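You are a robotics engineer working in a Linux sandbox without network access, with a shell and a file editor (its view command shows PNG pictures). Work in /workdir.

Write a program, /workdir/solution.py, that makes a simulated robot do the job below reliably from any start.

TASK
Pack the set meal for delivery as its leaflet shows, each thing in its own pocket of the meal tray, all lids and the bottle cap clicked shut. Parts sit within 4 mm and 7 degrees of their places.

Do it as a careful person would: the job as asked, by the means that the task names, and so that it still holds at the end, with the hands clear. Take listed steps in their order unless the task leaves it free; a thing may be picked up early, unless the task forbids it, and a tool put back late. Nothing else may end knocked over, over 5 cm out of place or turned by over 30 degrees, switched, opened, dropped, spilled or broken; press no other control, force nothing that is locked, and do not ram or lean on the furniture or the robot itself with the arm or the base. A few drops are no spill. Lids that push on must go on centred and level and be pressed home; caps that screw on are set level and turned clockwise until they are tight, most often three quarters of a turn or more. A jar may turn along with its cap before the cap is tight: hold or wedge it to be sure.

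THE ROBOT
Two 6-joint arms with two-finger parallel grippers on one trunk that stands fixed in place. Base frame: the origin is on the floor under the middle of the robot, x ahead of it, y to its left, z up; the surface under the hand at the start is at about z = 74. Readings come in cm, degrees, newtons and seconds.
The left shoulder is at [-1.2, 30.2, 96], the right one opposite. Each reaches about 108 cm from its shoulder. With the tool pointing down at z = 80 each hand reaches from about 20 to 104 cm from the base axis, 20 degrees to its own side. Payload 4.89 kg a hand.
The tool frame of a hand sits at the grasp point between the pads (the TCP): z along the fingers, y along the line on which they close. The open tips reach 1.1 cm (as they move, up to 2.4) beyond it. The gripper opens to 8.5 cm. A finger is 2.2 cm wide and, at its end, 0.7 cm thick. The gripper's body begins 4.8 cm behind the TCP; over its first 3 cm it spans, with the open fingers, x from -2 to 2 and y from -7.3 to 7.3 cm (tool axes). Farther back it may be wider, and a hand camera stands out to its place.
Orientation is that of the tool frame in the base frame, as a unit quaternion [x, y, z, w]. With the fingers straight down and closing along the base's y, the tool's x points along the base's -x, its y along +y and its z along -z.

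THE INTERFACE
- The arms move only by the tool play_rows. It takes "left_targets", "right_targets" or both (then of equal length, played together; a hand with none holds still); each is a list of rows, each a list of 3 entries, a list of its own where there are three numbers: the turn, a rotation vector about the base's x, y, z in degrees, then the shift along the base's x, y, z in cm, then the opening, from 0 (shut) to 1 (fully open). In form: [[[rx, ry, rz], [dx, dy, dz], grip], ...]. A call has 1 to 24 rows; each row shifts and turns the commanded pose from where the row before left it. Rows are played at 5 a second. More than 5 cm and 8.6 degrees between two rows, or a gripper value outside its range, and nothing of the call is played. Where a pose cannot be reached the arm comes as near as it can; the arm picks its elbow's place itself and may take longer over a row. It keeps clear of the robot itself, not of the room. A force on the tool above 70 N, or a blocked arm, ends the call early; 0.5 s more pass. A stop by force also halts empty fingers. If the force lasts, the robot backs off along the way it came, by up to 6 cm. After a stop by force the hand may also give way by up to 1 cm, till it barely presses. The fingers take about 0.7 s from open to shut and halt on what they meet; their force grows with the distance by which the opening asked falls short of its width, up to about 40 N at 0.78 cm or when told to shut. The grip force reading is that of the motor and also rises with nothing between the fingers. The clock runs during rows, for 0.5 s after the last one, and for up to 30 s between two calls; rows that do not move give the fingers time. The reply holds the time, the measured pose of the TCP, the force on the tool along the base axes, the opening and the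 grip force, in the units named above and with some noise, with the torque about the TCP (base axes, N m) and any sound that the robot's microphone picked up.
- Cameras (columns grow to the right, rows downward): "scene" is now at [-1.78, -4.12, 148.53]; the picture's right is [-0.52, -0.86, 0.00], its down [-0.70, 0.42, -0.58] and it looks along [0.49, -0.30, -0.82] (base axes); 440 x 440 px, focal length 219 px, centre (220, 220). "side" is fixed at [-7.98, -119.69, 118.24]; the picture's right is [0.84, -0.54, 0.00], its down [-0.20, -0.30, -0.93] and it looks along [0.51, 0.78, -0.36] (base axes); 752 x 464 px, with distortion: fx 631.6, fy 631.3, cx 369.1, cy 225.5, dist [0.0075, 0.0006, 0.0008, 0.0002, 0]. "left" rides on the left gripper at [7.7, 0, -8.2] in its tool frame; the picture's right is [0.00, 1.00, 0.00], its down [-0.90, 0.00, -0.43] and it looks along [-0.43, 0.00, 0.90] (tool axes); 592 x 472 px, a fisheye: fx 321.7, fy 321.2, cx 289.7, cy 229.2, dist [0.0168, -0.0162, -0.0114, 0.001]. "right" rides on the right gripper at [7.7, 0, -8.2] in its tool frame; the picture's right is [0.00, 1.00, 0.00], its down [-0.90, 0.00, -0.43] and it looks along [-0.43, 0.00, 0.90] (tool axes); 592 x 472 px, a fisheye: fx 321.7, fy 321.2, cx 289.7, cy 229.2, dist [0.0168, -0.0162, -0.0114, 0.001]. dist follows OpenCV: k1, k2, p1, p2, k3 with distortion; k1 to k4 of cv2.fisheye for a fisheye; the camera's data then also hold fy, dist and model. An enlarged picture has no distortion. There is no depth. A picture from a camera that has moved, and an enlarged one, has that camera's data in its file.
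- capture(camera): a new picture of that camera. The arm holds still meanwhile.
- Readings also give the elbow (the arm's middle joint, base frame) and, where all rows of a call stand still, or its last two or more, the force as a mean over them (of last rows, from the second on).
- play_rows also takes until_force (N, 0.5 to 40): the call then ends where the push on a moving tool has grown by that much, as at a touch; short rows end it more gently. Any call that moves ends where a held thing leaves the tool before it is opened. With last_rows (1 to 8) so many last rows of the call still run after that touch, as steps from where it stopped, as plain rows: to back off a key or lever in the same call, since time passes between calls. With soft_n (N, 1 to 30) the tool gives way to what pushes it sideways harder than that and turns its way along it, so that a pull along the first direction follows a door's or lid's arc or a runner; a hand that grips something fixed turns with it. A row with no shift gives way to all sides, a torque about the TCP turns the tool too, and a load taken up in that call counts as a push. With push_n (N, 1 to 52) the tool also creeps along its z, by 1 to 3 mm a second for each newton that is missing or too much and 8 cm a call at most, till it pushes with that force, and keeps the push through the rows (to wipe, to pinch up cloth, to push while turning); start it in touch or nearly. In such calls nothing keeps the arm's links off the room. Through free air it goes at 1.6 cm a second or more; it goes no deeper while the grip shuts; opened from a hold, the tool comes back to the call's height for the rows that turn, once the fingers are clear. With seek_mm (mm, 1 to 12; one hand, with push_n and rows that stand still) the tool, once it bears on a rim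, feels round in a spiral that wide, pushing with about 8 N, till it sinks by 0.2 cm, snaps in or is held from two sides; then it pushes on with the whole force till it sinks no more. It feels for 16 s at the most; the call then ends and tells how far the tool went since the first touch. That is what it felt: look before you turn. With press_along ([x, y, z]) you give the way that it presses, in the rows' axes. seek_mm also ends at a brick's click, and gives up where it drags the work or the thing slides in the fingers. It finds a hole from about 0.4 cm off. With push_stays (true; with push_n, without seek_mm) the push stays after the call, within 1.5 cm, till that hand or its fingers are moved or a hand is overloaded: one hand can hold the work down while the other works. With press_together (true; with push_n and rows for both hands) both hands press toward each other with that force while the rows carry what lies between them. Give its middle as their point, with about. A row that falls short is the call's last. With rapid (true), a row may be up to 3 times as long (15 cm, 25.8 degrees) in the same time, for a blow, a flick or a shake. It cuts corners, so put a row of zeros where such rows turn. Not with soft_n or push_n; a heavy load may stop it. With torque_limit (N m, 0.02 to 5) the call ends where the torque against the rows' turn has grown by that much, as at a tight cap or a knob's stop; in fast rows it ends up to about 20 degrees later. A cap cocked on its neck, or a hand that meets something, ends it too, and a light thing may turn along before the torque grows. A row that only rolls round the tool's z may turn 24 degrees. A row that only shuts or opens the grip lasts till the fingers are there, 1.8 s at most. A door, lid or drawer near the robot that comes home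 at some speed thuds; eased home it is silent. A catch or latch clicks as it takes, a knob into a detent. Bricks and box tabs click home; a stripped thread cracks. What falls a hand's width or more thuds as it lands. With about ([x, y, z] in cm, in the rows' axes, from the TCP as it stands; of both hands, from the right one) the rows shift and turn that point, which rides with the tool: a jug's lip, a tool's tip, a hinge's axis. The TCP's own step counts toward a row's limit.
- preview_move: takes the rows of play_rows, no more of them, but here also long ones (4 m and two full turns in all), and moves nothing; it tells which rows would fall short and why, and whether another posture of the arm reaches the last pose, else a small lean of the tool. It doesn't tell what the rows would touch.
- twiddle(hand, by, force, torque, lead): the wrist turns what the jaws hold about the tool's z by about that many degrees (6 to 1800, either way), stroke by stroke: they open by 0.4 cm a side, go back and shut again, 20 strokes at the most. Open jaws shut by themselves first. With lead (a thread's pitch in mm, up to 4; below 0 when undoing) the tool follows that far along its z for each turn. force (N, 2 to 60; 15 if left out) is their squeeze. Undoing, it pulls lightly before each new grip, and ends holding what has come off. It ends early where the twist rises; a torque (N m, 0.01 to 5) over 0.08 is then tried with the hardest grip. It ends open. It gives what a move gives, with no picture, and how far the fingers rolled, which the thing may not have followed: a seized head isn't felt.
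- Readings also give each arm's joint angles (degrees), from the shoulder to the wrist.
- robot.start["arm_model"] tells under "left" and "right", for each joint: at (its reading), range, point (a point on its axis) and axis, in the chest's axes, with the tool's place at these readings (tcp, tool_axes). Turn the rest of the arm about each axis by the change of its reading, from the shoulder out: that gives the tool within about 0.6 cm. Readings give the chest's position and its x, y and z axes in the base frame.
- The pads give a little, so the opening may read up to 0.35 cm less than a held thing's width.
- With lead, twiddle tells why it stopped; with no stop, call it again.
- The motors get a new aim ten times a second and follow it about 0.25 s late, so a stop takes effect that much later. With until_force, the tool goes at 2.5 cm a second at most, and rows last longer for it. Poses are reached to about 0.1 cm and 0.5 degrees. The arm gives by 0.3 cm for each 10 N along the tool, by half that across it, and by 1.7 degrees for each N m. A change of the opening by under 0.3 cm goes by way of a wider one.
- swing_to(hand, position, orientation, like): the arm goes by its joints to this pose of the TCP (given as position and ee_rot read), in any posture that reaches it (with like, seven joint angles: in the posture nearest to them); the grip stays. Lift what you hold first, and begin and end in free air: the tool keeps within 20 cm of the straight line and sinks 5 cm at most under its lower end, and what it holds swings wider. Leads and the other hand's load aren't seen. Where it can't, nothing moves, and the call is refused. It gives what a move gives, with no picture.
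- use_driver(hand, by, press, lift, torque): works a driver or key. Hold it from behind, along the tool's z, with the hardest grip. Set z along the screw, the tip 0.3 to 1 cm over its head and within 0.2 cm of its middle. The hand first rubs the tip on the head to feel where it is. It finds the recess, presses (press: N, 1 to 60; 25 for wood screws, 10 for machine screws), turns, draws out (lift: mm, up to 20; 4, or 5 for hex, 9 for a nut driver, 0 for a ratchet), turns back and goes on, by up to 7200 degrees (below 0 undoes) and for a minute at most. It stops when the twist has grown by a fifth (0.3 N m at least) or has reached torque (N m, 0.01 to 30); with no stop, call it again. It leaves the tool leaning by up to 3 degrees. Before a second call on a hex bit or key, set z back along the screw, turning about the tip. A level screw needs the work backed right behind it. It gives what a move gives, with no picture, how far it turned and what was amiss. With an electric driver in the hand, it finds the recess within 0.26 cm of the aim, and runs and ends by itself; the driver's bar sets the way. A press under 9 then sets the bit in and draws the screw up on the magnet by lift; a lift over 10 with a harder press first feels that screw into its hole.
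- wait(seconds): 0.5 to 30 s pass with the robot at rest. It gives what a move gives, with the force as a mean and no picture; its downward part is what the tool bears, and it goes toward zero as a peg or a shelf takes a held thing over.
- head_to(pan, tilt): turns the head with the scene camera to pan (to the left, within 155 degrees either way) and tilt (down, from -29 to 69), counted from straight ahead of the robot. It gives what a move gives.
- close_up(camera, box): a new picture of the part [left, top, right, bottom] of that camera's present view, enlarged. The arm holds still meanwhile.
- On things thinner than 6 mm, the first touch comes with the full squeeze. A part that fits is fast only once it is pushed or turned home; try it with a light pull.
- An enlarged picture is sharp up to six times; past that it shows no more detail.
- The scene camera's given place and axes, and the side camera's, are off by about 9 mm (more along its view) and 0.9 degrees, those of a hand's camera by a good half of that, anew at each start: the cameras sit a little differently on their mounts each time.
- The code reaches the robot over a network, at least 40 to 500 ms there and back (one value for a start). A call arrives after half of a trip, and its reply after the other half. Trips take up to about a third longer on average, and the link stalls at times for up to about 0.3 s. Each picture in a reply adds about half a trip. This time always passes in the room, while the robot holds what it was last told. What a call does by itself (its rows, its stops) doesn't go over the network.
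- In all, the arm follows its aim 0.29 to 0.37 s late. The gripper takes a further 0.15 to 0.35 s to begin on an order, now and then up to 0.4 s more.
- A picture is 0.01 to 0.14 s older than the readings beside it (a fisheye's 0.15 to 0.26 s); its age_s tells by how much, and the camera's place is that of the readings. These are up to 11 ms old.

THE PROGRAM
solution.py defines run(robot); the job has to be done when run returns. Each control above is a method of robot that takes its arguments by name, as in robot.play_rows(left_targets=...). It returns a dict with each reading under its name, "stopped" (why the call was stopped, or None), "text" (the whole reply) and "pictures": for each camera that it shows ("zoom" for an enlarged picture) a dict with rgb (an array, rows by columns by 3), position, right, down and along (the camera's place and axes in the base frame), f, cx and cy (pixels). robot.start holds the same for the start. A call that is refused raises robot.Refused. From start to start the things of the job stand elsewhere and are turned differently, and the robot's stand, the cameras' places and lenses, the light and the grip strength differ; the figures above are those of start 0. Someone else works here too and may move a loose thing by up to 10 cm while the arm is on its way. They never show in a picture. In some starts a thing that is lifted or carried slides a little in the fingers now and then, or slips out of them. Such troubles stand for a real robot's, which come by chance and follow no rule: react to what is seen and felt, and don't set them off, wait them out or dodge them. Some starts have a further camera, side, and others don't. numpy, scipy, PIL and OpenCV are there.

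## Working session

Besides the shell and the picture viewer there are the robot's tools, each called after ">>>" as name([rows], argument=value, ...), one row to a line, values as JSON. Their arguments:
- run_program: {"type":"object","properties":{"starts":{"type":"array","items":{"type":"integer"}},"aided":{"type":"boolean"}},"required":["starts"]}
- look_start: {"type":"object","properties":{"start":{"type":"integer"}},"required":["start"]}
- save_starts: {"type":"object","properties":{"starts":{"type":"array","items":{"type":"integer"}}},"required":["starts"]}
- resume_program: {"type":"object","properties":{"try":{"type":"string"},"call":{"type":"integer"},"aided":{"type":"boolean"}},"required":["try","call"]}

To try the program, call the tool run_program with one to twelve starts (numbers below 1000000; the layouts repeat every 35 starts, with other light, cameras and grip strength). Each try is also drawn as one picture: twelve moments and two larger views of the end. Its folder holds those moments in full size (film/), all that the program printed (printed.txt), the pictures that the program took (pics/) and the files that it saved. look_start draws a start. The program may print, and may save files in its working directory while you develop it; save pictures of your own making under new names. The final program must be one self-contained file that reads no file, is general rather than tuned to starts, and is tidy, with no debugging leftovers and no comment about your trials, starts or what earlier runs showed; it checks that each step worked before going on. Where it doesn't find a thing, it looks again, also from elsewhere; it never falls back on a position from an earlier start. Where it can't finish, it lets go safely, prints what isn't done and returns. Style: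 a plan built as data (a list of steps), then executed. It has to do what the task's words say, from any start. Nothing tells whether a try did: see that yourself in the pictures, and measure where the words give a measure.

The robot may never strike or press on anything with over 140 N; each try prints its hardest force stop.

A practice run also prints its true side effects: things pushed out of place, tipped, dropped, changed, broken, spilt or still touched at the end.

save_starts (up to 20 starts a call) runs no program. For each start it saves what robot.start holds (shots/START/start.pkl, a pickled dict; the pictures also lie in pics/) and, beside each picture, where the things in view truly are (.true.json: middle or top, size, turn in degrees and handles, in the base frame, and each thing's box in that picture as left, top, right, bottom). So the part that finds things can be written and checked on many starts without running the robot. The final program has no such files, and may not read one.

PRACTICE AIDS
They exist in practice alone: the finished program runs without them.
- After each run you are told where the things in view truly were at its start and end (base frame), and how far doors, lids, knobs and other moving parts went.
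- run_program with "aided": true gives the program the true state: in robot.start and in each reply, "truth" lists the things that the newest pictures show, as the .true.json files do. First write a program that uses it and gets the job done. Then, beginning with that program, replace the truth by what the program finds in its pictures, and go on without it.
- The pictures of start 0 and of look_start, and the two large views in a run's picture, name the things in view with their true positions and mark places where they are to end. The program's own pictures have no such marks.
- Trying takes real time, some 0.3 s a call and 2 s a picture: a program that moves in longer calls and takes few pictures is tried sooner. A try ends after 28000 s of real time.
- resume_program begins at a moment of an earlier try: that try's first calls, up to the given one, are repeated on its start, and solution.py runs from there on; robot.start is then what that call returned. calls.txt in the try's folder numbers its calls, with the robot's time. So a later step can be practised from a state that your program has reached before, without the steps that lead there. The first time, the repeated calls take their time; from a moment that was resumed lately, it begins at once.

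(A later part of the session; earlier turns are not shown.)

```bash
cd /workdir && sed -n 1561,1870p solution.py
```

```text
    for lean in (0, 15, -15, 30, -30) + (52, 60, 68) * bool(kind.sides):
        held = grasp_pose(kind, turn, lean, 0.0)
        for spin, rise in product(spins, (0.0, 0.25, 0.5) + (1.0,) * (kind.height > 3)):
            stand = turned_about(kind.middle, pose, spin)
            tool = (stand @ held).raised(rise)
            roll, lack = abs(tool.axes[2, 1]), floor - tool.carry(tips)[:, 2].min()
            if roll > 0.57 or not -42 < tool.lean < 64:
                continue
            if kind.sides and lack > 0 and abs(tool.lean) > 10:
                tool = tool.shifted(tool.axes[:, 0] * np.clip(lack / tool.axes[2, 0], -1, 1))
            spare = tool.carry(tips)[:, 2].min() - floor
            if spare - roll * (span / 2 + 1.2) > -0.25 * kind.narrow:
                lowest = min(spare, (stand.inverse() @ tool).carry(tips)[:, 2].min(), 0)
                slant = 0.02 * abs(lean) + 0.03 * abs(tool.lean) + 4.8 * roll
                yield stand, tool, slant + 6 * (rise / kind.height + lowest ** 2)


def rescue_grasp(room, arms, kind, pose):
    """The best grasp for standing a fallen thing up: an arm, the tool's pose, the load and the opening; or None."""
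    best = (np.inf, None)
    for turn in (0, 90) if kind.stubby else (0,):
        span, options = kind.span(turn), list(rescue_options(kind, pose, turn))
        for arm, (gap, extra) in product([arm for arm in arms if arm.calibrated and options], ((0.9, 0.0), (0.5, 1.0))):
            stands, tools, costs = zip(*options)
            total = stance_costs(room, arm, tools, span + 2 * gap, 5.0, 0.25) + costs + extra
            at = total.argmin()
            if total[at] < best[0]:
                best = (total[at], (arm, tools[at], Load(kind, tools[at].inverse() @ stands[at], span), span + 2 * gap))
    return best[1]


def as_it_rests(kind, pose):
    """A kind and a pose by which a thing that lies, or stands on its head, can be moved without being turned over."""
    if abs(pose.axes[2, 2]) > 0.7:
        return kind, turned_about(kind.middle, pose, turn3("x", 180 * (pose.axes[2, 2] < 0)))
    high = kind.narrow
    lying = replace(kind, length=kind.height, width=kind.length, height=high,
                    hold=0.2 * high, widest=(0.3 * high, 0.7 * high))
    return lying, Pose(pose.carry(kind.middle) - lying.middle, turn3("z", bearing(pose.axes[:2, 2])))


def stopovers(room, arm, load, origin, seat):
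    """The load as it can be left at free places on the table, those on the way from origin to seat first."""
    kind = load.kind
    spots = room.grid.xy[::2, ::2][room.depth[::2, ::2] > 5]
    spots = spots[room.distance(lift3(spots, TABLE + 0.5)) > kind.narrow / 2 + 2.5]
    for xy in spots[np.argsort(1.2 * length(spots - origin) + length(spots - seat.xy))][:500]:
        for yaw in range(0, 180, 30 if kind.width else 180):
            stop = Thing(kind, xy, float(yaw), TABLE)
            rim = stop.hull()
            if room.distance(rim).min() > 2.5 and room.depth[room.grid.index(rim[:, :2])].min() > 3:
                stand, cost = best_release(room, arm, load, stop)
                if cost < 2.0:
                    yield replace(stop, yaw=float(bearing(stand.axes[:2, 0])))


def route(room, arm, goal):
    """Poses that lead over all that is on the way to the goal. A load goes slowly, low, and over the table."""
    start, load = arm.pose, arm.load
    far = length(goal.place[:2] - start.place[:2])
    bows, swerves = ((0, 0.1, -0.1, 0.2, -0.2, 0.33, -0.33), (0, 0.12, -0.12)) if load else ((0, 0.15, -0.15), (0,))
    ways = arm.arcs(goal, 2.0 if load else 3.5, min(far, 50) * np.array(list(product(bows, swerves))))
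    if load:
        ramps = [end.place[2] - 0.7 * length(ways.place[..., :2] - end.place[:2]) for end in (start, goal)]
        heights = np.maximum(*ramps)
    else:
        heights = max(start.place[2], goal.place[2], CRUISE * (far > 10))
    for _ in range(3):
        passing = room.passing_heights(arm, arm.within_reach(ways.at_height(heights)))
        heights = np.maximum(heights, ndimage.maximum_filter1d(passing, 3))
    ways = arm.within_reach(ways.at_height(ndimage.grey_closing(heights, (1, 4), mode="nearest")))
    heights, tolls = ways.place[..., 2], 1.0
    if load:
        xy = ways.place[..., :2]
        tolls = (1 + 0.6 * (heights - heights.min()) + np.clip(3 - room.tray.gap(xy), 0, 3)
                 + 3 * np.clip(5 - room.depth[room.grid.index(xy)], 0, 8))
    steps = length(np.diff(ways.place, axis=1, prepend=ways.place[:, :1]))
    way = ways[(steps * tolls).sum(1).argmin()]
    up, down = ([arm.within_reach(end.at_height(z)) for z in np.arange(end.place[2] + 2, top - 1, 2 if load else 4)]
                for end, top in ((start, way.place[0, 2]), (goal, way.place[-1, 2])))
    return up + list(way) + down[::-1] + [goal]


# ---------------------------------------------------------------- the job

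TRIES, STEP_TIME = 10, 900.0  # a step is given up after so many tries or seconds
ARMS_LENGTH = 60.0  # the tray is looked for this far to each side, and twice as far ahead
NEARBY = 14.0  # a thing that is not where it had been is first looked for within this distance
# The views of the tray that calibrate a camera: the hand's turn, height, lean and distance from the middle.
TRAY_VIEWS = ((0, 30, 0, 6), (-70, 14, 0, 2), (-120, 26, 0, 2), (120, 26, 12, 2), (70, 14, -10, 2))
NUDGES = ((0, 0), (0, 0), (0.12, 0.07), (-0.12, -0.07))  # along and across a seat, for one aim after another


def coverage(view, pose, points):
    """How well the camera that took this view would see the points with its hand in another pose."""
    move = view.tool @ pose.inverse()
    points = move.carry(points)
    way = view.place - points
    return view.sample(points[None])[1][0] * np.clip((way @ move.axes[:, 2] / length(way) - 0.6) / 0.25, 0, 1)


def between_pads(tool, thing):
    """The thing's pose in the tool frame once the pads have centred and squared it."""
    across = tool.axes[:2, 1]
    squared = replace(thing, xy=thing.xy - across * ((thing.xy - tool.place[:2]) @ across),
                      yaw=thing.yaw + wrap(tool.yaw - thing.yaw, 90))
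    return tool.inverse() @ squared.pose


def is_seated(pose, seat):
    """Whether a thing in this pose lies level on the bottom of its seat."""
    foot = pose.carry(seat.kind.corners())[:len(seat.hull()) // 2]
    return bool(np.abs(foot[:, 2] - seat.foot).max() < 0.25 and seat.gap(foot[:, :2]).max() < 0.45)


class Packer:
    def __init__(self, robot):
        self.link = Link(robot)
        self.arms = [Arm(self.link, hand) for hand in HANDS]
        self.room, self.out = None, list(self.arms)
        self.falls = {}  # for each kind, where one last fell

    # ---- moving

    def park(self, arm):
        side = 20 if arm.hand == "left" else -20
        arm.opening = FULL_OPENING if arm.pose.place[2] > HIGH - 1 else arm.opening
        arm.follow(route(self.room, arm, Pose.of(lift3(arm.base[:2] + 34 * heading(side), HIGH), 0)))
        self.out.remove(arm)

    def travel(self, arm, goal):
        for other in [other for other in self.out if other is not arm]:
            self.park(other)
        self.out = [arm]
        arm.follow(route(self.room, arm, goal), rest=2)

    # ---- looking

    def look_from(self, arm, pose):
        """An empty hand's view from a pose, or from wherever it is held up on the way there."""
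        with suppress(Trouble):
            self.travel(arm, arm.within_reach(pose))
            if arm.opening < FULL_OPENING:
                arm.set_opening(FULL_OPENING)
        return arm.look()

    def find_tray(self):
        """Spots the tray in the first pictures or, failing that, with the head turned to one side after another."""
        views = [arm.first_view for arm in self.arms] + [View(self.link.robot.start, "scene")]
        for pan in (0, 35, -35, 70, -70, None):
            sights = [spot_tray([view], np.array([ARMS_LENGTH, 0.0]), ARMS_LENGTH, TABLE + TRAY_TOP) for view in views]
            tray, score = max(sights, key=lambda sight: sight[1])
            if score > LEAST_TRAY_MATCH:
                return tray
            if pan is not None:
                self.link.call("head_to", pan=pan, tilt=50)
                views = [View(self.link.robot.capture(camera="scene"), "scene")]
        raise Trouble("the tray is not in sight")

    def calibrate(self, arm):
        """Views of the tray from all round give its pose, and show how the camera really sits on the hand."""
        room, known, views = self.room, self.room.tray, []
        outward = bearing(room.tray.xy - arm.base[:2])
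        for turn, rise, lean, back in TRAY_VIEWS:
            place = lift3(room.tray.xy - back * heading(outward + turn), TABLE + rise)
            views.append(self.look_from(arm, Pose.of(place, outward + turn, lean)))
            if len(views) == 1:
                room.tray = spot_tray(views, room.tray.xy, 8, room.tray.top)[0]
        tray, arm.mount, share, _ = fit_tray(views, room.tray, mount=arm.mount, spans=(1.2, 0.8, 0.5, 0.25, 0.15, 0.15))
        if any(other.calibrated for other in self.arms) and length(known.xy - tray.xy) < 0.6:
            arm.bias, tray = lift3(known.xy - tray.xy, 0.0), known
        room.tray, arm.calibrated = tray, share > 1.5 * LEAST_AGREEMENT
        return views

    def look_over(self, cells, had, most):
        """Takes the views that add most to what has been seen of these points."""
        room, options, chosen = self.room, [], []
        arms = [arm for arm in self.arms if arm.calibrated]
        for xy in room.grid.xy[::8, ::8].reshape(-1, 2):
            for arm in arms:
                outward = bearing(xy - arm.base[:2])
                below, beyond = room.depth[room.grid.index(np.array([xy, xy + 12 * heading(outward)]))]
                farther = length(xy - arm.base[:2]) - min(length(xy - other.base[:2]) for other in arms)
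                if below < -12 or beyond < -4 or length(cells[:, :2] - xy).min() > 25 or farther > 15:
                    continue
                for turn, lean in ((0, 0), (80, 0), (-80, 0), (155, 25), (-155, 25)):
                    pose = Pose.of(lift3(xy, HIGH), outward + turn, lean)
                    if arm.reaches(pose):
                        options.append((arm, pose, coverage(arm.first_view, pose, cells)))
        while options and len(chosen) < most:
            arm, pose, cover = max(options, key=lambda option: option[2] @ 0.35 ** had)
            if cover @ 0.35 ** had < min(4.0, 0.05 * len(cells)):
                break
            had = had + cover
            chosen.append((arm, pose))
            options = [option for option in options if length(option[1].place - pose.place) > 10]
        views = []
        for arm in sorted(arms, key=lambda arm: arm not in self.out):
            poses = [pose for owner, pose in chosen if owner is arm]
            while poses:
                nearest = int(np.argmin([arm.strides(pose, ROW_SHIFT) for pose in poses]))
                views.append(self.look_from(arm, poses.pop(nearest)))
        return views

    def lacking(self):
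        """The kinds, each as often as it is lacking, that are neither packed nor known to stand somewhere."""
        kinds = [KINDS[step.kind] for step in PLAN if step not in self.room.done]
        for thing in self.room.loose:
            kinds.remove(thing.kind)
        return kinds

    def spot(self, views, centre, radius, strict=False):
        """Notes the lacking things that the views show; if strict, only clear ones where the table was free."""
        room, grid = self.room, Grid(centre, radius + 10, 0.25)
        cells = room.grid.index(grid.xy)
        allowed = (room.tray.gap(grid.xy) > 0.5) & (length(grid.xy - centre) < radius)
        allowed &= room.distances[0][cells] > 0.5 if strict else room.depth[cells] > -8
        candidates = spot_things(views, set(self.lacking()), grid, TABLE, allowed)
        room.loose += choose_apart(candidates, self.lacking(), room.loose, CLEAR_MATCH if strict else LEAST_MATCH)

    def cells(self, centre, radius):
        room = self.room
        wanted = (room.depth > -3) & (length(room.grid.xy - centre) < radius) & (room.tray.gap(room.grid.xy) > 0)
        return lift3(room.grid.xy[::3, ::3][wanted[::3, ::3]], TABLE + 2)

    def survey(self):
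        self.room = Room(self.find_tray())
        room, views = self.room, []
        for arm in self.arms:
            self.park(arm)
        arms = sorted(self.arms, key=lambda arm: length(room.tray.xy - arm.base[:2]))
        for arm in arms:
            if arm is arms[0] or length(room.tray.xy - arm.base[:2]) < 88:
                views += self.calibrate(arm)
        room.trace_table(views)
        cells = self.cells(room.tray.xy, WORK_RADIUS - 6)
        views += self.look_over(cells, sum(coverage(view, view.tool, cells) for view in views), 18)
        for arm in arms:
            own = [view for view in views if view.camera == arm.hand]
            if own:
                arm.cast = colour_cast(own)
                for view in own:
                    view.rebalance(arm.cast)
        room.trace_table(views)
        self.spot(views, room.tray.xy, WORK_RADIUS)
        room.trace_table(views)
        room.carve(views, [arm.base for arm in arms])

    def search(self, centre, radius, strict=False):
        cells = self.cells(centre, radius)
        views = self.look_over(cells, np.zeros(len(cells)), 18 if radius > NEARBY else 4)
        self.spot(views, centre, radius, strict)
        return views

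    def look_round(self, centre):
        """Close views of a place from all sides."""
        arms = [arm for arm in self.arms if arm.calibrated]
        arm = min(arms, key=lambda arm: length(centre - arm.base[:2]) - 10 * (arm in self.out))
        outward, views = bearing(centre - arm.base[:2]), []
        for turn, lean in ((-145, 0), (-72, 0), (0, 0), (72, 0), (145, 0)):
            pose = arm.within_reach(Pose.of(lift3(centre, TABLE + 16), outward + turn, lean))
            views.append(self.look_from(arm, pose.at_height(max(pose.place[2], self.room.passing_heights(arm, pose)))))
        return views

    def hide_things(self, view, tray):
        """Leaves the meal's things out of a view, the packed ones where they would be in this tray."""
        room = copy(self.room)
        room.tray = tray
        for thing in room.packed + room.loose:
            view.hide(thing.kind, thing.pose, 0.05)
        return view

    def track_tray(self, arm, view, focus):
        """Measures the tray anew; says whether it was about where it had been, and looks for it if not."""
        room, views = self.room, []
        tray, _, share, count = fit_tray([self.hide_things(view, room.tray)], room.tray, focus)
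        if share > LEAST_AGREEMENT and count > 15:
            room.tray = tray
            return True
        for turn in (-60, 60, 0, -120, 120):
            yaw = bearing(room.tray.xy - arm.base[:2]) + turn
            self.travel(arm, arm.within_reach(Pose.of(lift3(room.tray.xy + 2 * heading(yaw), TABLE + 24), yaw)))
            views.append(arm.look())
            if len(views) > 1:
                rough = spot_tray(views, room.tray.xy, 14, room.tray.top)[0]
                cleared = [self.hide_things(deepcopy(view), rough) for view in views]
                tray, _, share, count = fit_tray(cleared, rough, spans=(1.2, 0.8, 0.5, 0.25, 0.15))
                if share > LEAST_AGREEMENT and count > 80:
                    room.tray = tray
                    return False
        raise Trouble("the tray was not found again")

    # ---- handling

    def measure(self, arm, thing, wary):
        """Measures a loose thing from close by, and returns how far it stands from where it was believed to be."""
        view = arm.look()
        seen = fit_standing(view, thing, 2.6, 8.0)
        shift, upturned = length(seen.xy - thing.xy), shows_hollow([view], thing.kind, seen.pose)
        if seen.score < LEAST_FIT or upturned or (wary or shift > 1.0) and not fills_its_place(view, seen):
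            self.room.loose.remove(thing)
            raise Missing(f"the {thing.kind.name} was not standing where it had been", thing.kind, thing.xy)
        thing.xy, thing.yaw = seen.xy, seen.yaw
        return shift

    def slide(self, thing, arm, pose, shift):
        """Presses the shut fingers on a thing and draws it over the table."""
        arm.opening = FULL_OPENING
        self.travel(arm, arm.within_reach(pose.raised(4.0)))
        if self.measure(arm, thing, True) < 1.0:
```

```bash
cd /workdir && sed -n 1871,2172p solution.py
```

```text
            arm.set_opening(0.0)
            arm.follow([pose.raised(1.0)], 1.5)
            if arm.lower(pose.place[2] - 1.0, 3.0, 0.25):
                arm.play(arm.rows_through([arm.pose.shifted(shift)], 0.6), push_n=7.0, press_along=[0, 0, -1])
            arm.follow([arm.within_reach(arm.pose.raised(4.0))])
            self.room.loose.remove(thing)
            self.search(thing.xy + shift[:2], NEARBY)

    def pick(self, grasp, wary):
        """Grips a thing; returns False if it stands elsewhere than believed, so that the grasp needs a new plan."""
        arm, thing = grasp.arm, grasp.thing
        arm.opening = grasp.opening
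        self.travel(arm, (thing.pose @ grasp.pose).raised(grasp.rise))
        if self.measure(arm, thing, wary) > 1.0:
            return False
        if self.grip(grasp):
            return True
        self.room.loose.remove(thing)
        raise Missing(f"the {thing.kind.name} was not gripped", thing.kind, thing.xy)

    def grip(self, grasp):
        """Goes down round the thing and shuts the fingers; says whether they hold it, else backs off."""
        arm, thing, goal = grasp.arm, grasp.thing, grasp.thing.pose @ grasp.pose
        arm.settle(goal.at_height(arm.pose.place[2]), 0.15)
        if not arm.lower(goal.place[2] + 0.05, 6.0, 0.5):
            arm.settle(goal, 0.15)
            arm.set_opening(0.0)
            if abs(arm.width - grasp.span) < 0.45:
                arm.load = Load(thing.kind, between_pads(arm.pose, thing), arm.width)
                self.room.loose.remove(thing)
                return True
            arm.set_opening(max(grasp.opening, arm.width + 0.5))
        arm.follow([goal.raised(grasp.rise)])
        return False

    def lookout(self, arm, goal):
        """A pose over the goal from which the camera sees the seat, past the load or through it."""
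        kind = arm.load.kind
        wide = kind.narrow
        for rise in np.arange(1.5 if kind.see_through else 3.0, 12, 1.5):
            if kind.see_through:
                shifts = [(0.0, 0.0)]
            elif kind.width:
                shifts = [(0.0, side * (1.3 * wide + 0.6)) for side in (1, -1)]
            else:
                shifts = [(max(wide + 0.3 - rise * np.tan(np.radians(36 - goal.lean)), 0.0), 0.0)]
            poses = [goal.shifted(lift3(turn2(goal.yaw) @ shift, kind.sink + rise)) for shift in shifts]
            for pose in sorted(poses, key=lambda pose: length(pose.place[:2] - self.room.tray.xy)):
                if arm.reaches(pose) and self.room.clearance(arm, pose, arm.width, arm.load) > 0.8:
                    return pose
        return arm.within_reach(goal.raised(kind.sink + 5.0))

    def aim(self, arm, step, nudge):
        """Measures the load and its seat in one picture; returns the tool's pose that seats it, or None if unsure."""
        room, load = self.room, arm.load
        seat = room.seat(step)
        stand, cost = best_release(room, arm, load, seat)
        if cost == np.inf:
            raise Trouble(f"the {step.kind} cannot be put in place as it is held")
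        self.travel(arm, self.lookout(arm, stand @ load.pose.inverse()))
        view, expected = arm.look(), arm.pose @ load.pose
        pose, score = fit_held(view, load.kind, expected)
        if score < LEAST_FIT:
            raise Trouble(f"the {step.kind} does not sit properly in the fingers")
        load.pose = arm.pose.inverse() @ pose
        view.hide(load.kind, pose, 0.1)
        below = step.onto and fit_standing(view, room.seat(Step(step.onto)), 0.3, 2.0)
        slid = length(pose.carry(load.kind.corners()) - expected.carry(load.kind.corners())).max() > 0.8
        if not self.track_tray(arm, view, seat.xy) or slid:
            return None
        target = below if below and below.score > LEAST_FIT else room.seat(step)
        target = replace(seat, xy=target.xy + turn2(target.yaw) @ nudge,
                         yaw=target.yaw + bearing(stand.axes[:2, 0]) - seat.yaw)
        return target.pose @ load.pose.inverse()

    def insert(self, arm, step, goal):
        """Lowers the load into its seat and presses a lid till it clicks; says whether it went home, else backs off."""
        kind, floor, clicks = arm.load.kind, goal.place[2], self.link.clicks

        def short():
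            return arm.pose.place[2] - floor

        def home():
            return self.link.clicks > clicks if step.onto else short() < 0.25

        hover = goal.raised(kind.sink + 0.3)
        arm.follow([goal.at_height(arm.pose.place[2]), hover], 2.0, 0)
        arm.settle(hover, 0.05)
        arm.lower(floor - 0.5, min(12.0, 65 / kind.length), 0.25)
        if short() > kind.sink - 0.3 and kind.length < 7:
            arm.play([STILL] * 2, push_n=15.0, seek_mm=3.0, press_along=[0, 0, -1])
        if (home() or short() > -0.2) and short() < kind.sink - 0.3:
            for force in (20.0, 32.0) if step.onto else (10.0,):
                if not home():
                    arm.lower(floor - 0.3 - 0.03 * force, force, 0.2)
            if home() or abs(short()) < (0.2 if step.onto else 0.3 if kind.length > 7 else 0.45):
                return True
        arm.follow([arm.pose.at_height(floor + kind.sink + 1.0)], 1.0, 0)
        return False

    def release(self, arm, gap, rise):
        """Opens the fingers by this gap on each side and draws the hand straight up."""
        arm.load = None
        arm.set_opening(min(arm.width + 2 * gap, FULL_OPENING))
        arm.follow([arm.within_reach(arm.pose.raised(rise))], 1.5, 2)

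    def place(self, arm, step):
        clicks = self.link.clicks
        for nudge in NUDGES:
            goal = self.aim(arm, step, nudge)
            if goal and self.insert(arm, step, goal):
                break
        else:
            raise Trouble(f"the {step.kind} would not go home")
        seat, deep = self.room.seat(step), arm.pose.place[2] < goal.place[2] + 0.25
        self.release(arm, RELEASE_GAP, look_rise(seat.kind))
        seen = fit_standing(arm.look(), seat, 0.8, 6.0)
        if not (self.link.clicks > clicks if step.onto else deep and seen.score > LEAST_FIT):
            raise Missing(f"the {step.kind} may not be in its place", seat.kind, seat.xy, True)
        self.room.done.append(step)

    def set_down(self, arm, stops):
        """Leaves the load on the table, at the first of these places, and returns it as it then stands."""
        load, stop = arm.load, next(stops, None)
        if not stop:
            raise Trouble(f"there is no free place for the {load.kind.name}")
        goal = stop.pose @ load.pose.inverse()
        self.travel(arm, goal.raised(2.0))
        arm.lower(goal.place[2] - 1.0, 4.0, 0.25)
        self.release(arm, 0.7, look_rise(load.kind))
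        return stop

    def let_go(self, arm, seat):
        """Frees the hand after a mishap: a load goes onto the table nearby, and the fingers leave what they touch."""
        with suppress(Trouble):
            if arm.load:
                self.set_down(arm, stopovers(self.room, arm, arm.load, arm.pose.place[:2], seat))
                return
        with suppress(Trouble):
            if arm.load:
                arm.lower(TABLE, 4.0, 0.5)
            self.release(arm, 0.5, 6.0)

    @contextmanager
    def carrying(self, arm, seat):
        """Whatever goes wrong with a load leaves the hand free and the thing to be looked for."""
        try:
            yield
        except Missing:
            raise
        except MISHAPS as trouble:
            behind = 0 if arm.load else 7.0 * arm.course
            self.let_go(arm, seat)
            raise Missing(str(trouble), seat.kind, arm.pose.place[:2] - behind, True) from trouble

    def move_nearer(self, arm, seat):
        """Leaves the load on the table where one grasp will do to pack it."""
        stops = stopovers(self.room, arm, arm.load, arm.pose.place[:2], seat)
        handy = (stop for stop in stops if best_grasp(self.room, self.arms, stop, seat))
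        self.room.loose.append(self.set_down(arm, handy))

    def make_way(self, thing):
        """Slides a thing that no grasp reaches to where one does or, failing that, takes its nearest neighbour away."""
        room, rim = self.room, thing.hull()[:, :2]
        slide = best_slide(room, self.arms, thing)
        if slide:
            return self.slide(thing, *slide)
        near = [other for other in room.loose if other is not thing and other.gap(rim).min() < NEIGHBOURHOOD]
        grasps = (best_grasp(room, self.arms, other) for other in sorted(near, key=lambda other: other.gap(rim).min()))
        grasp = next(filter(None, grasps), None)
        if not grasp:
            raise OutOfReach(f"the {thing.kind.name} is out of reach")
        arm, seat = grasp.arm, room.seat(room.steps_for(grasp.thing.kind)[0])
        if self.pick(grasp, False):
            with self.carrying(arm, seat):
                stops = stopovers(room, arm, arm.load, grasp.thing.xy, seat)
                room.loose.append(self.set_down(arm, (stop for stop in stops if stop.gap(rim).min() > NEIGHBOURHOOD)))

    def locate(self, kind, centre, enough):
        """The pose of a fallen thing, or None. It is looked for about the place, then wherever it may have got to."""
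        room, known, sights = self.room, list(self.room.loose), []

        def examine(place):
            sights.append(find_fallen(self.look_round(place), kind, place, known + room.packed))
            return sights[-1][1] > enough

        if not examine(centre) and not (sights[0][1] > LEAST_SURENESS and examine(sights[0][0].place[:2])):
            views = self.search(centre, ROLLING_RANGE, strict=True)
            standing = [thing.xy for thing in room.loose if thing.kind is kind and thing not in known]
            room.loose = known
            halves = room.tray.to_base(np.outer((-0.25, 0.25), (TRAY_SIZE[0], 0)))
            places = room.strays(views, kind, centre)[:3] + [half for half in halves if length(half - centre) < 25]
            any(examine(place) for place in standing + sorted(places, key=lambda place: length(place - centre)))
        pose, sureness = max(sights, key=lambda sight: sight[1])
        return pose if sureness > LEAST_SURENESS else None

    def rescue(self, kind, pose, seat):
        """Stands a fallen thing on the table, or brings it one move nearer to that; returns where it is then."""
        room, arms = self.room, self.arms
        grasp = rescue_grasp(room, arms, kind, pose) or rescue_grasp(room, arms, *as_it_rests(kind, pose))
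        if not grasp:
            raise Missing(f"the {kind.name} has fallen where it cannot be gripped", kind, pose.place[:2], True)
        arm, goal, load, opening = grasp

        def useful(stop):
            rest = stop.pose @ (goal @ load.pose).inverse() @ pose
            return best_grasp(room, arms, stop, seat) if rest.axes[2, 2] > 0.9 else rescue_grasp(room, arms, kind, rest)

        above = goal.shifted(-look_rise(kind) * goal.axes[:, 2])
        self.travel(arm, arm.within_reach(above.raised(3.0)))
        arm.opening = opening
        arm.follow([above], rest=4)
        if arm.feel(goal, 5.0, 0.3):
            arm.follow([arm.pose.raised(0.1)])
        arm.set_opening(0.0)
        with self.carrying(arm, seat):
            if abs(arm.width - load.span) > 0.6:
                raise Trouble(f"the fallen {kind.name} was not gripped")
            arm.load = Load(load.kind, arm.pose.inverse() @ goal @ load.pose, arm.width)
            arm.follow([arm.pose.raised(2.5)], 0.8, 0)
            return self.set_down(arm, filter(useful, stopovers(room, arm, arm.load, arm.pose.place[:2], seat))).xy

    def recover(self, kind, centre, enough):
        """Finds a thing that has fallen, and moves it till it is seen to stand on the table or to sit in its place."""
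        room, step = self.room, self.room.steps_for(kind)[0]
        for _ in range(5):
            pose = self.locate(kind, centre, enough)
            if not pose:
                return
            if is_seated(pose, room.seat(step)):
                return room.done.append(step)
            on_table = pose.place[2] < TABLE + 0.5 and room.tray.gap(pose.place[:2]) > 0
            if on_table and pose.axes[2, 2] > np.cos(np.radians(8)):
                return room.loose.append(Thing(kind, pose.place[:2], float(bearing(pose.axes[:2, 0])), TABLE))
            centre, enough = self.rescue(kind, pose, room.seat(step)), LEAST_SURENESS

    def attempt(self, step, wary):
        """Packs the step's thing or, if no single grasp will do for that, moves it to a better place."""
        room, seat = self.room, self.room.seat(step)
        things = [thing for thing in room.loose if thing.kind is seat.kind]
        direct = [grasp for grasp in (best_grasp(room, self.arms, thing, seat) for thing in things) if grasp]
        grasps = direct or [grasp for grasp in (best_grasp(room, self.arms, thing) for thing in things) if grasp]
        if not grasps:
            return self.make_way(things[0])
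        grasp = min(grasps, key=lambda grasp: grasp.cost + 0.3 * (grasp.arm not in self.out))
        arm = grasp.arm
        if self.pick(grasp, wary):
            with self.carrying(arm, seat):
                if direct:
                    self.place(arm, step)
                else:
                    self.move_nearer(arm, seat)

    def carry_out(self, step):
        """Tries a step till it is done. A lost thing is looked for where it was last, and then everywhere."""
        room, kind, lost = self.room, KINDS[step.kind], None
        deadline = self.link.reading["time_s"] + STEP_TIME
        for count in range(TRIES):
            try:
                if lost and lost.kind in self.lacking() and (lost.fallen or count > 1):
                    self.recover(lost.kind, lost.xy, max(1.0 - 0.1 * count, LEAST_SURENESS))
                    if step in room.done:
                        return
                if lost and lost.kind in self.lacking():
                    self.search(lost.xy, NEARBY)
                lost = None
                if all(thing.kind is not kind for thing in room.loose):
                    self.search(room.tray.xy, WORK_RADIUS)
                if all(thing.kind is not kind for thing in room.loose):
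                    raise Missing(f"the {step.kind} is not in sight", kind, self.falls.get(kind, room.tray.xy), True)
                self.attempt(step, count == 0)
            except MISHAPS as trouble:
                print(f"{step}: {trouble}")
                if isinstance(trouble, OutOfReach):
                    return
                lost = trouble if isinstance(trouble, Missing) else lost
                if lost and lost.fallen:
                    self.falls[lost.kind] = lost.xy
            if step in room.done or self.link.reading["time_s"] > deadline:
                return

    def work_through(self, plan):
        """Carries out the steps that are still to do, but presses no lid onto a thing that is not packed."""
        for step in plan:
            if step not in self.room.done and (not step.onto or Step(step.onto) in self.room.done):
                self.carry_out(step)


def run(robot):
    packer = Packer(robot)
    try:
        packer.survey()
        packer.work_through(PLAN)
        if len(packer.room.done) < len(PLAN):
            packer.room.loose.clear()
            packer.work_through(PLAN)
        for arm in list(packer.out):
            packer.park(arm)
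    except MISHAPS as trouble:
        print(f"Stopped: {trouble}")
    left = [str(step) for step in PLAN if not packer.room or step not in packer.room.done]
    print("Not done: " + ", ".join(left) if left else "The meal is packed.")
```

>>> run_program(starts=[20,21,22,23,24], aided=false)

```text
start 20: the program ran to its end; ended at 801 s after 367 calls; force stops 0; side effects: none; picture: runs/027_start20/film.png
truly, at the start (base frame, cm): meal tray middle [67.0, -8.5, 74.8], turned -45.0 degrees; kimchi cup middle [44.1, 7.7, 75.9], turned -154.0 degrees; pickled radish cup middle [38.8, 1.1, 75.9], turned 167.0 degrees; spinach cup middle [49.4, 15.4, 75.9], turned -54.0 degrees; braised bean cup middle [43.9, 20.5, 75.9], turned -144.0 degrees; carrot salad cup middle [52.8, -21.2, 75.9], turned 106.0 degrees; rice tub middle [90.2, -18.9, 75.9], turned -58.0 degrees; rolled omelette tub middle [90.1, -41.5, 75.9], turned -43.0 degrees; foil rice roll middle [72.1, -37.2, 75.9], turned -57.0 degrees; yoghurt drink middle [49.3, 26.0, 77.7], turned 14.0 degrees; soy sauce bottle middle [44.0, -4.3, 76.5], turned -78.0 degrees; seaweed packet middle [82.8, -46.3, 76.2], turned 42.0 degrees; cutlery box middle [99.7, -15.6, 75.1], turned 135.0 degrees; round lid middle [54.5, 9.2, 74.5], turned -54.0 degrees; round lid middle [62.3, 17.5, 74.5], turned -39.0 degrees; round lid middle [54.3, 20.8, 74.5], turned -45.0 degrees
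truly, at the end (base frame, cm): meal tray middle [67.1, -8.5, 74.8], turned -45.0 degrees; kimchi cup middle [65.8, 5.4, 76.3], turned -149.0 degrees; pickled radish cup middle [70.9, 0.4, 76.3], turned -178.0 degrees; spinach cup middle [76.0, -4.6, 76.3], turned -44.0 degrees; braised bean cup middle [81.1, -9.9, 76.3], turned 180.0 degrees; carrot salad cup middle [76.3, -15.7, 76.3], turned 111.0 degrees; rice tub middle [61.8, -1.2, 76.3], turned -45.0 degrees; rolled omelette tub middle [69.8, -9.4, 76.3], turned -45.0 degrees; foil rice roll middle [58.1, -7.3, 76.3], turned -45.0 degrees; yoghurt drink middle [65.8, -14.8, 78.1], turned -21.0 degrees; soy sauce bottle middle [68.9, -18.1, 76.9], turned -133.0 degrees; seaweed packet middle [71.5, -21.4, 76.6], turned 135.0 degrees; cutlery box middle [57.5, -13.8, 75.5], turned 135.0 degrees; round lid middle [81.1, -9.9, 77.9], turned -81.0 degrees; round lid middle [76.3, -15.7, 77.9], turned -64.0 degrees; round lid middle [76.0, -4.6, 77.9], turned -61.0 degrees
spinach into its pocket: the spinach was not standing where it had been
The meal is packed.

start 21: the program ran to its end; ended at 1180 s after 580 calls; force stops 0; side effects: none; picture: runs/027_start21/film.png
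truly, at the start (base frame, cm): meal tray middle [45.9, -41.5, 74.8], turned -177.0 degrees; kimchi cup middle [40.7, -13.7, 75.9], turned -90.0 degrees; pickled radish cup middle [32.4, -21.6, 75.9], turned -78.0 degrees; spinach cup middle [76.5, -11.5, 75.9], turned -61.0 degrees; braised bean cup middle [49.6, -11.6, 75.9], turned -117.0 degrees; carrot salad cup middle [32.5, -8.6, 75.9], turned 35.0 degrees; rice tub middle [57.7, -62.1, 75.9], turned -102.0 degrees; rolled omelette tub middle [40.7, -82.5, 75.9], turned 59.0 degrees; foil rice roll middle [32.2, -68.3, 75.9], turned -120.0 degrees; yoghurt drink middle [30.5, 0.4, 77.7], turned -111.0 degrees; soy sauce bottle middle [26.1, -19.4, 76.5], turned 138.0 degrees; seaweed packet middle [31.4, -80.6, 76.2], turned 0.0 degrees; cutlery box middle [67.7, -77.5, 75.1], turned 143.0 degrees; round lid middle [45.5, -21.1, 74.5], turned -1.0 degrees; round lid middle [53.9, -21.5, 74.5], turned -86.0 degrees; round lid middle [62.0, -11.5, 74.5], turned -109.0 degrees
truly, at the end (base frame, cm): meal tray middle [49.2, -52.3, 74.8], turned -158.0 degrees; kimchi cup middle [62.5, -56.7, 76.3], turned -114.0 degrees; pickled radish cup middle [55.8, -59.3, 76.3], turned -96.0 degrees; spinach cup middle [49.3, -61.8, 76.3], turned 159.0 degrees; braised bean cup middle [42.5, -64.5, 76.3], turned -165.0 degrees; carrot salad cup middle [39.0, -57.9, 76.3], turned -60.0 degrees; rice tub middle [58.1, -50.3, 76.3], turned 22.0 degrees; rolled omelette tub middle [47.2, -54.4, 76.3], turned -158.0 degrees; foil rice roll middle [53.9, -44.5, 76.3], turned 22.0 degrees; yoghurt drink middle [44.0, -48.4, 78.1], turned -179.0 degrees; soy sauce bottle middle [39.5, -50.1, 76.9], turned 111.0 degrees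; seaweed packet middle [35.5, -51.2, 76.6], turned 21.0 degrees; cutlery box middle [48.1, -41.6, 75.5], turned 21.0 degrees; round lid middle [62.5, -56.7, 77.9], turned -20.0 degrees; round lid middle [49.3, -61.8, 77.9], turned -134.0 degrees; round lid middle [39.0, -57.9, 77.9], turned -172.0 degrees
rice into its pocket: the rice was not standing where it had been
tub lid onto rice: the tub lid slipped out of the fingers
tub lid onto omelette: the tub lid is out of reach
The meal is packed.

start 22: the program ran to its end; ended at 2207 s after 846 calls; force stops 0; side effects: none; picture: runs/027_start22/film.png
truly, at the start (base frame, cm): meal tray middle [65.2, -11.5, 74.8], turned -133.0 degrees; kimchi cup middle [26.9, 7.4, 75.9], turned 65.0 degrees; pickled radish cup middle [42.7, -7.1, 75.9], turned -72.0 degrees; spinach cup middle [50.1, 12.7, 75.9], turned 146.0 degrees; braised bean cup middle [47.7, 0.7, 75.9], turned -12.0 degrees; carrot salad cup middle [36.6, -0.1, 75.9], turned 55.0 degrees; rice tub middle [90.5, -19.4, 75.9], turned -42.0 degrees; rolled omelette tub middle [89.4, -43.5, 75.9], turned -56.0 degrees; foil rice roll middle [75.0, -37.0, 75.9], turned -44.0 degrees; yoghurt drink middle [34.5, 10.2, 77.7], turned 139.0 degrees; soy sauce bottle middle [44.7, 8.7, 76.5], turned 91.0 degrees; seaweed packet middle [80.9, -48.0, 76.2], turned -14.0 degrees; cutlery box middle [96.9, -16.0, 75.1], turned 133.0 degrees; round lid middle [56.2, 6.0, 74.5], turned 145.0 degrees; round lid middle [63.3, 13.2, 74.5], turned -46.0 degrees; round lid middle [54.9, 18.9, 74.5], turned -47.0 degrees
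truly, at the end (base frame, cm): meal tray middle [65.3, -10.9, 74.8], turned -132.0 degrees; kimchi cup middle [79.3, -8.9, 76.3], turned 73.0 degrees; pickled radish cup middle [74.4, -14.3, 76.3], turned -93.0 degrees; spinach cup middle [69.7, -19.6, 76.3], turned 133.0 degrees; braised bean cup middle [64.8, -25.0, 76.3], turned -24.0 degrees; carrot salad cup middle [58.6, -20.4, 76.3], turned 23.0 degrees; rice tub middle [72.2, -5.1, 76.3], turned 48.0 degrees; rolled omelette tub middle [64.6, -13.6, 76.3], turned 48.0 degrees; foil rice roll middle [54.2, 5.6, 75.9], turned 30.0 degrees; yoghurt drink middle [58.9, -9.9, 78.1], turned 137.0 degrees; soy sauce bottle middle [55.7, -13.4, 76.9], turned 149.0 degrees; seaweed packet middle [52.5, -16.2, 76.6], turned 48.0 degrees; cutlery box middle [59.6, -1.6, 75.5], turned 48.0 degrees; round lid middle [79.3, -8.9, 77.9], turned 133.0 degrees; round lid middle [58.6, -20.4, 77.9], turned -78.0 degrees; round lid middle [69.7, -19.6, 77.9], turned -68.0 degrees
cup lid onto spinach: the cup lid was not standing where it had been
roll into its pocket: the roll would not go home
roll into its pocket: the roll has fallen where it cannot be gripped
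roll into its pocket: the fallen roll was not gripped
roll into its pocket: the roll slipped out of the fingers
roll into its pocket: the fallen roll was not gripped
roll into its pocket: the roll has fallen where it cannot be gripped
roll into its pocket: the fallen roll was not gripped
roll into its pocket: the roll has fallen where it cannot be gripped
roll into its pocket: the fallen roll was not gripped
roll into its pocket: the fallen roll was not gripped
roll into its pocket: the roll would not go home
roll into its pocket: the fallen roll was not gripped
roll into its pocket: the fallen roll was not gripped
roll into its pocket: the fallen roll was not gripped
roll into its pocket: the fallen roll was not gripped
roll into its pocket: the roll has fallen where it cannot be gripped
roll into its pocket: the fallen roll was not gripped
roll into its pocket: the fallen roll was not gripped
roll into its pocket: the fallen roll was not gripped
roll into its pocket: the fallen roll was not gripped
Not done: roll into its pocket

start 23: the program ran to its end; ended at 760 s after 366 calls; force stops 0; side effects: none; picture: runs/027_start23/film.png
truly, at the start (base frame, cm): meal tray middle [68.4, -0.9, 74.8], turned -43.0 degrees; kimchi cup middle [58.8, 34.9, 75.9], turned 164.0 degrees; pickled radish cup middle [40.9, -1.9, 75.9], turned 26.0 degrees; spinach cup middle [48.2, 21.8, 75.9], turned -42.0 degrees; braised bean cup middle [45.7, 6.6, 75.9], turned -24.0 degrees; carrot salad cup middle [41.2, 14.7, 75.9], turned 140.0 degrees; rice tub middle [86.1, -14.6, 75.9], turned -45.0 degrees; rolled omelette tub middle [91.8, -34.3, 75.9], turned -49.0 degrees; foil rice roll middle [77.2, -29.9, 75.9], turned -52.0 degrees; yoghurt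 drink middle [53.1, 40.7, 77.7], turned 91.0 degrees; soy sauce bottle middle [35.8, 3.9, 76.5], turned 157.0 degrees; seaweed packet middle [87.1, -42.6, 76.2], turned -56.0 degrees; cutlery box middle [100.8, -8.5, 75.1], turned 173.0 degrees; round lid middle [52.3, 15.3, 74.5], turned -41.0 degrees; round lid middle [61.8, 24.1, 74.5], turned -30.0 degrees; round lid middle [53.7, 28.7, 74.5], turned -43.0 degrees
truly, at the end (base frame, cm): meal tray middle [68.5, -0.9, 74.8], turned -43.0 degrees; kimchi cup middle [66.7, 13.0, 76.3], turned 142.0 degrees; pickled radish cup middle [71.9, 8.0, 76.3], turned 23.0 degrees; spinach cup middle [77.3, 3.1, 76.3], turned -55.0 degrees; braised bean cup middle [82.4, -1.8, 76.3], turned -17.0 degrees; carrot salad cup middle [77.9, -7.8, 76.3], turned 137.0 degrees; rice tub middle [62.9, 6.4, 76.3], turned -43.0 degrees; rolled omelette tub middle [71.4, -1.7, 76.3], turned -43.0 degrees; foil rice roll middle [59.5, 0.1, 76.3], turned -43.0 degrees; yoghurt drink middle [67.2, -7.2, 78.1], turned 38.0 degrees; soy sauce bottle middle [70.7, -10.5, 76.9], turned 163.0 degrees; seaweed packet middle [73.4, -13.8, 76.6], turned -44.0 degrees; cutlery box middle [59.1, -6.3, 75.5], turned -43.0 degrees; round lid middle [82.4, -1.8, 77.9], turned -44.0 degrees; round lid middle [77.9, -7.8, 77.9], turned -53.0 degrees; round lid middle [77.3, 3.1, 77.9], turned -66.0 degrees
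The meal is packed.

start 24: the program ran to its end; ended at 804 s after 392 calls; force stops 0; side effects: none; picture: runs/027_start24/film.png
truly, at the start (base frame, cm): meal tray middle [70.6, -13.0, 74.8], turned -41.0 degrees; kimchi cup middle [44.8, 3.8, 75.9], turned -54.0 degrees; pickled radish cup middle [45.6, -8.3, 75.9], turned 170.0 degrees; spinach cup middle [51.4, 9.8, 75.9], turned -60.0 degrees; braised bean cup middle [50.8, -2.2, 75.9], turned -45.0 degrees; carrot salad cup middle [38.9, -1.8, 75.9], turned -119.0 degrees; rice tub middle [90.6, -27.1, 75.9], turned -52.0 degrees; rolled omelette tub middle [88.8, -51.0, 75.9], turned -69.0 degrees; foil rice roll middle [78.7, -39.6, 75.9], turned -48.0 degrees; yoghurt drink middle [62.5, 10.7, 77.7], turned 71.0 degrees; soy sauce bottle middle [29.8, 2.8, 76.5], turned -25.0 degrees; seaweed packet middle [99.0, -39.1, 76.2], turned -21.0 degrees; cutlery box middle [99.6, -25.1, 75.1], turned -47.0 degrees; round lid middle [56.4, 3.4, 74.5], turned -46.0 degrees; round lid middle [56.8, 30.8, 74.5], turned -140.0 degrees; round lid middle [56.2, 18.6, 74.5], turned -171.0 degrees
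truly, at the end (base frame, cm): meal tray middle [70.7, -12.9, 74.8], turned -41.0 degrees; kimchi cup middle [68.4, 0.9, 76.3], turned -55.0 degrees; pickled radish cup middle [74.0, -3.8, 76.3], turned 159.0 degrees; spinach cup middle [79.4, -8.6, 76.3], turned -80.0 degrees; braised bean cup middle [84.8, -13.3, 76.3], turned -67.0 degrees; carrot salad cup middle [80.4, -19.6, 76.3], turned -151.0 degrees; rice tub middle [64.8, -5.8, 76.3], turned -41.0 degrees; rolled omelette tub middle [73.5, -13.6, 76.3], turned -41.0 degrees; foil rice roll middle [61.7, -12.2, 76.3], turned -41.0 degrees; yoghurt drink middle [69.7, -19.4, 78.1], turned 60.0 degrees; soy sauce bottle middle [73.2, -22.4, 76.9], turned -86.0 degrees; seaweed packet middle [76.1, -25.7, 76.6], turned 139.0 degrees; cutlery box middle [61.4, -18.7, 75.5], turned 139.0 degrees; round lid middle [79.4, -8.6, 77.9], turned -58.0 degrees; round lid middle [80.4, -19.6, 77.9], turned 178.0 degrees; round lid middle [84.8, -13.3, 77.9], turned 157.0 degrees
cutlery into its pocket: the cutlery may not be in its place
The meal is packed.
```

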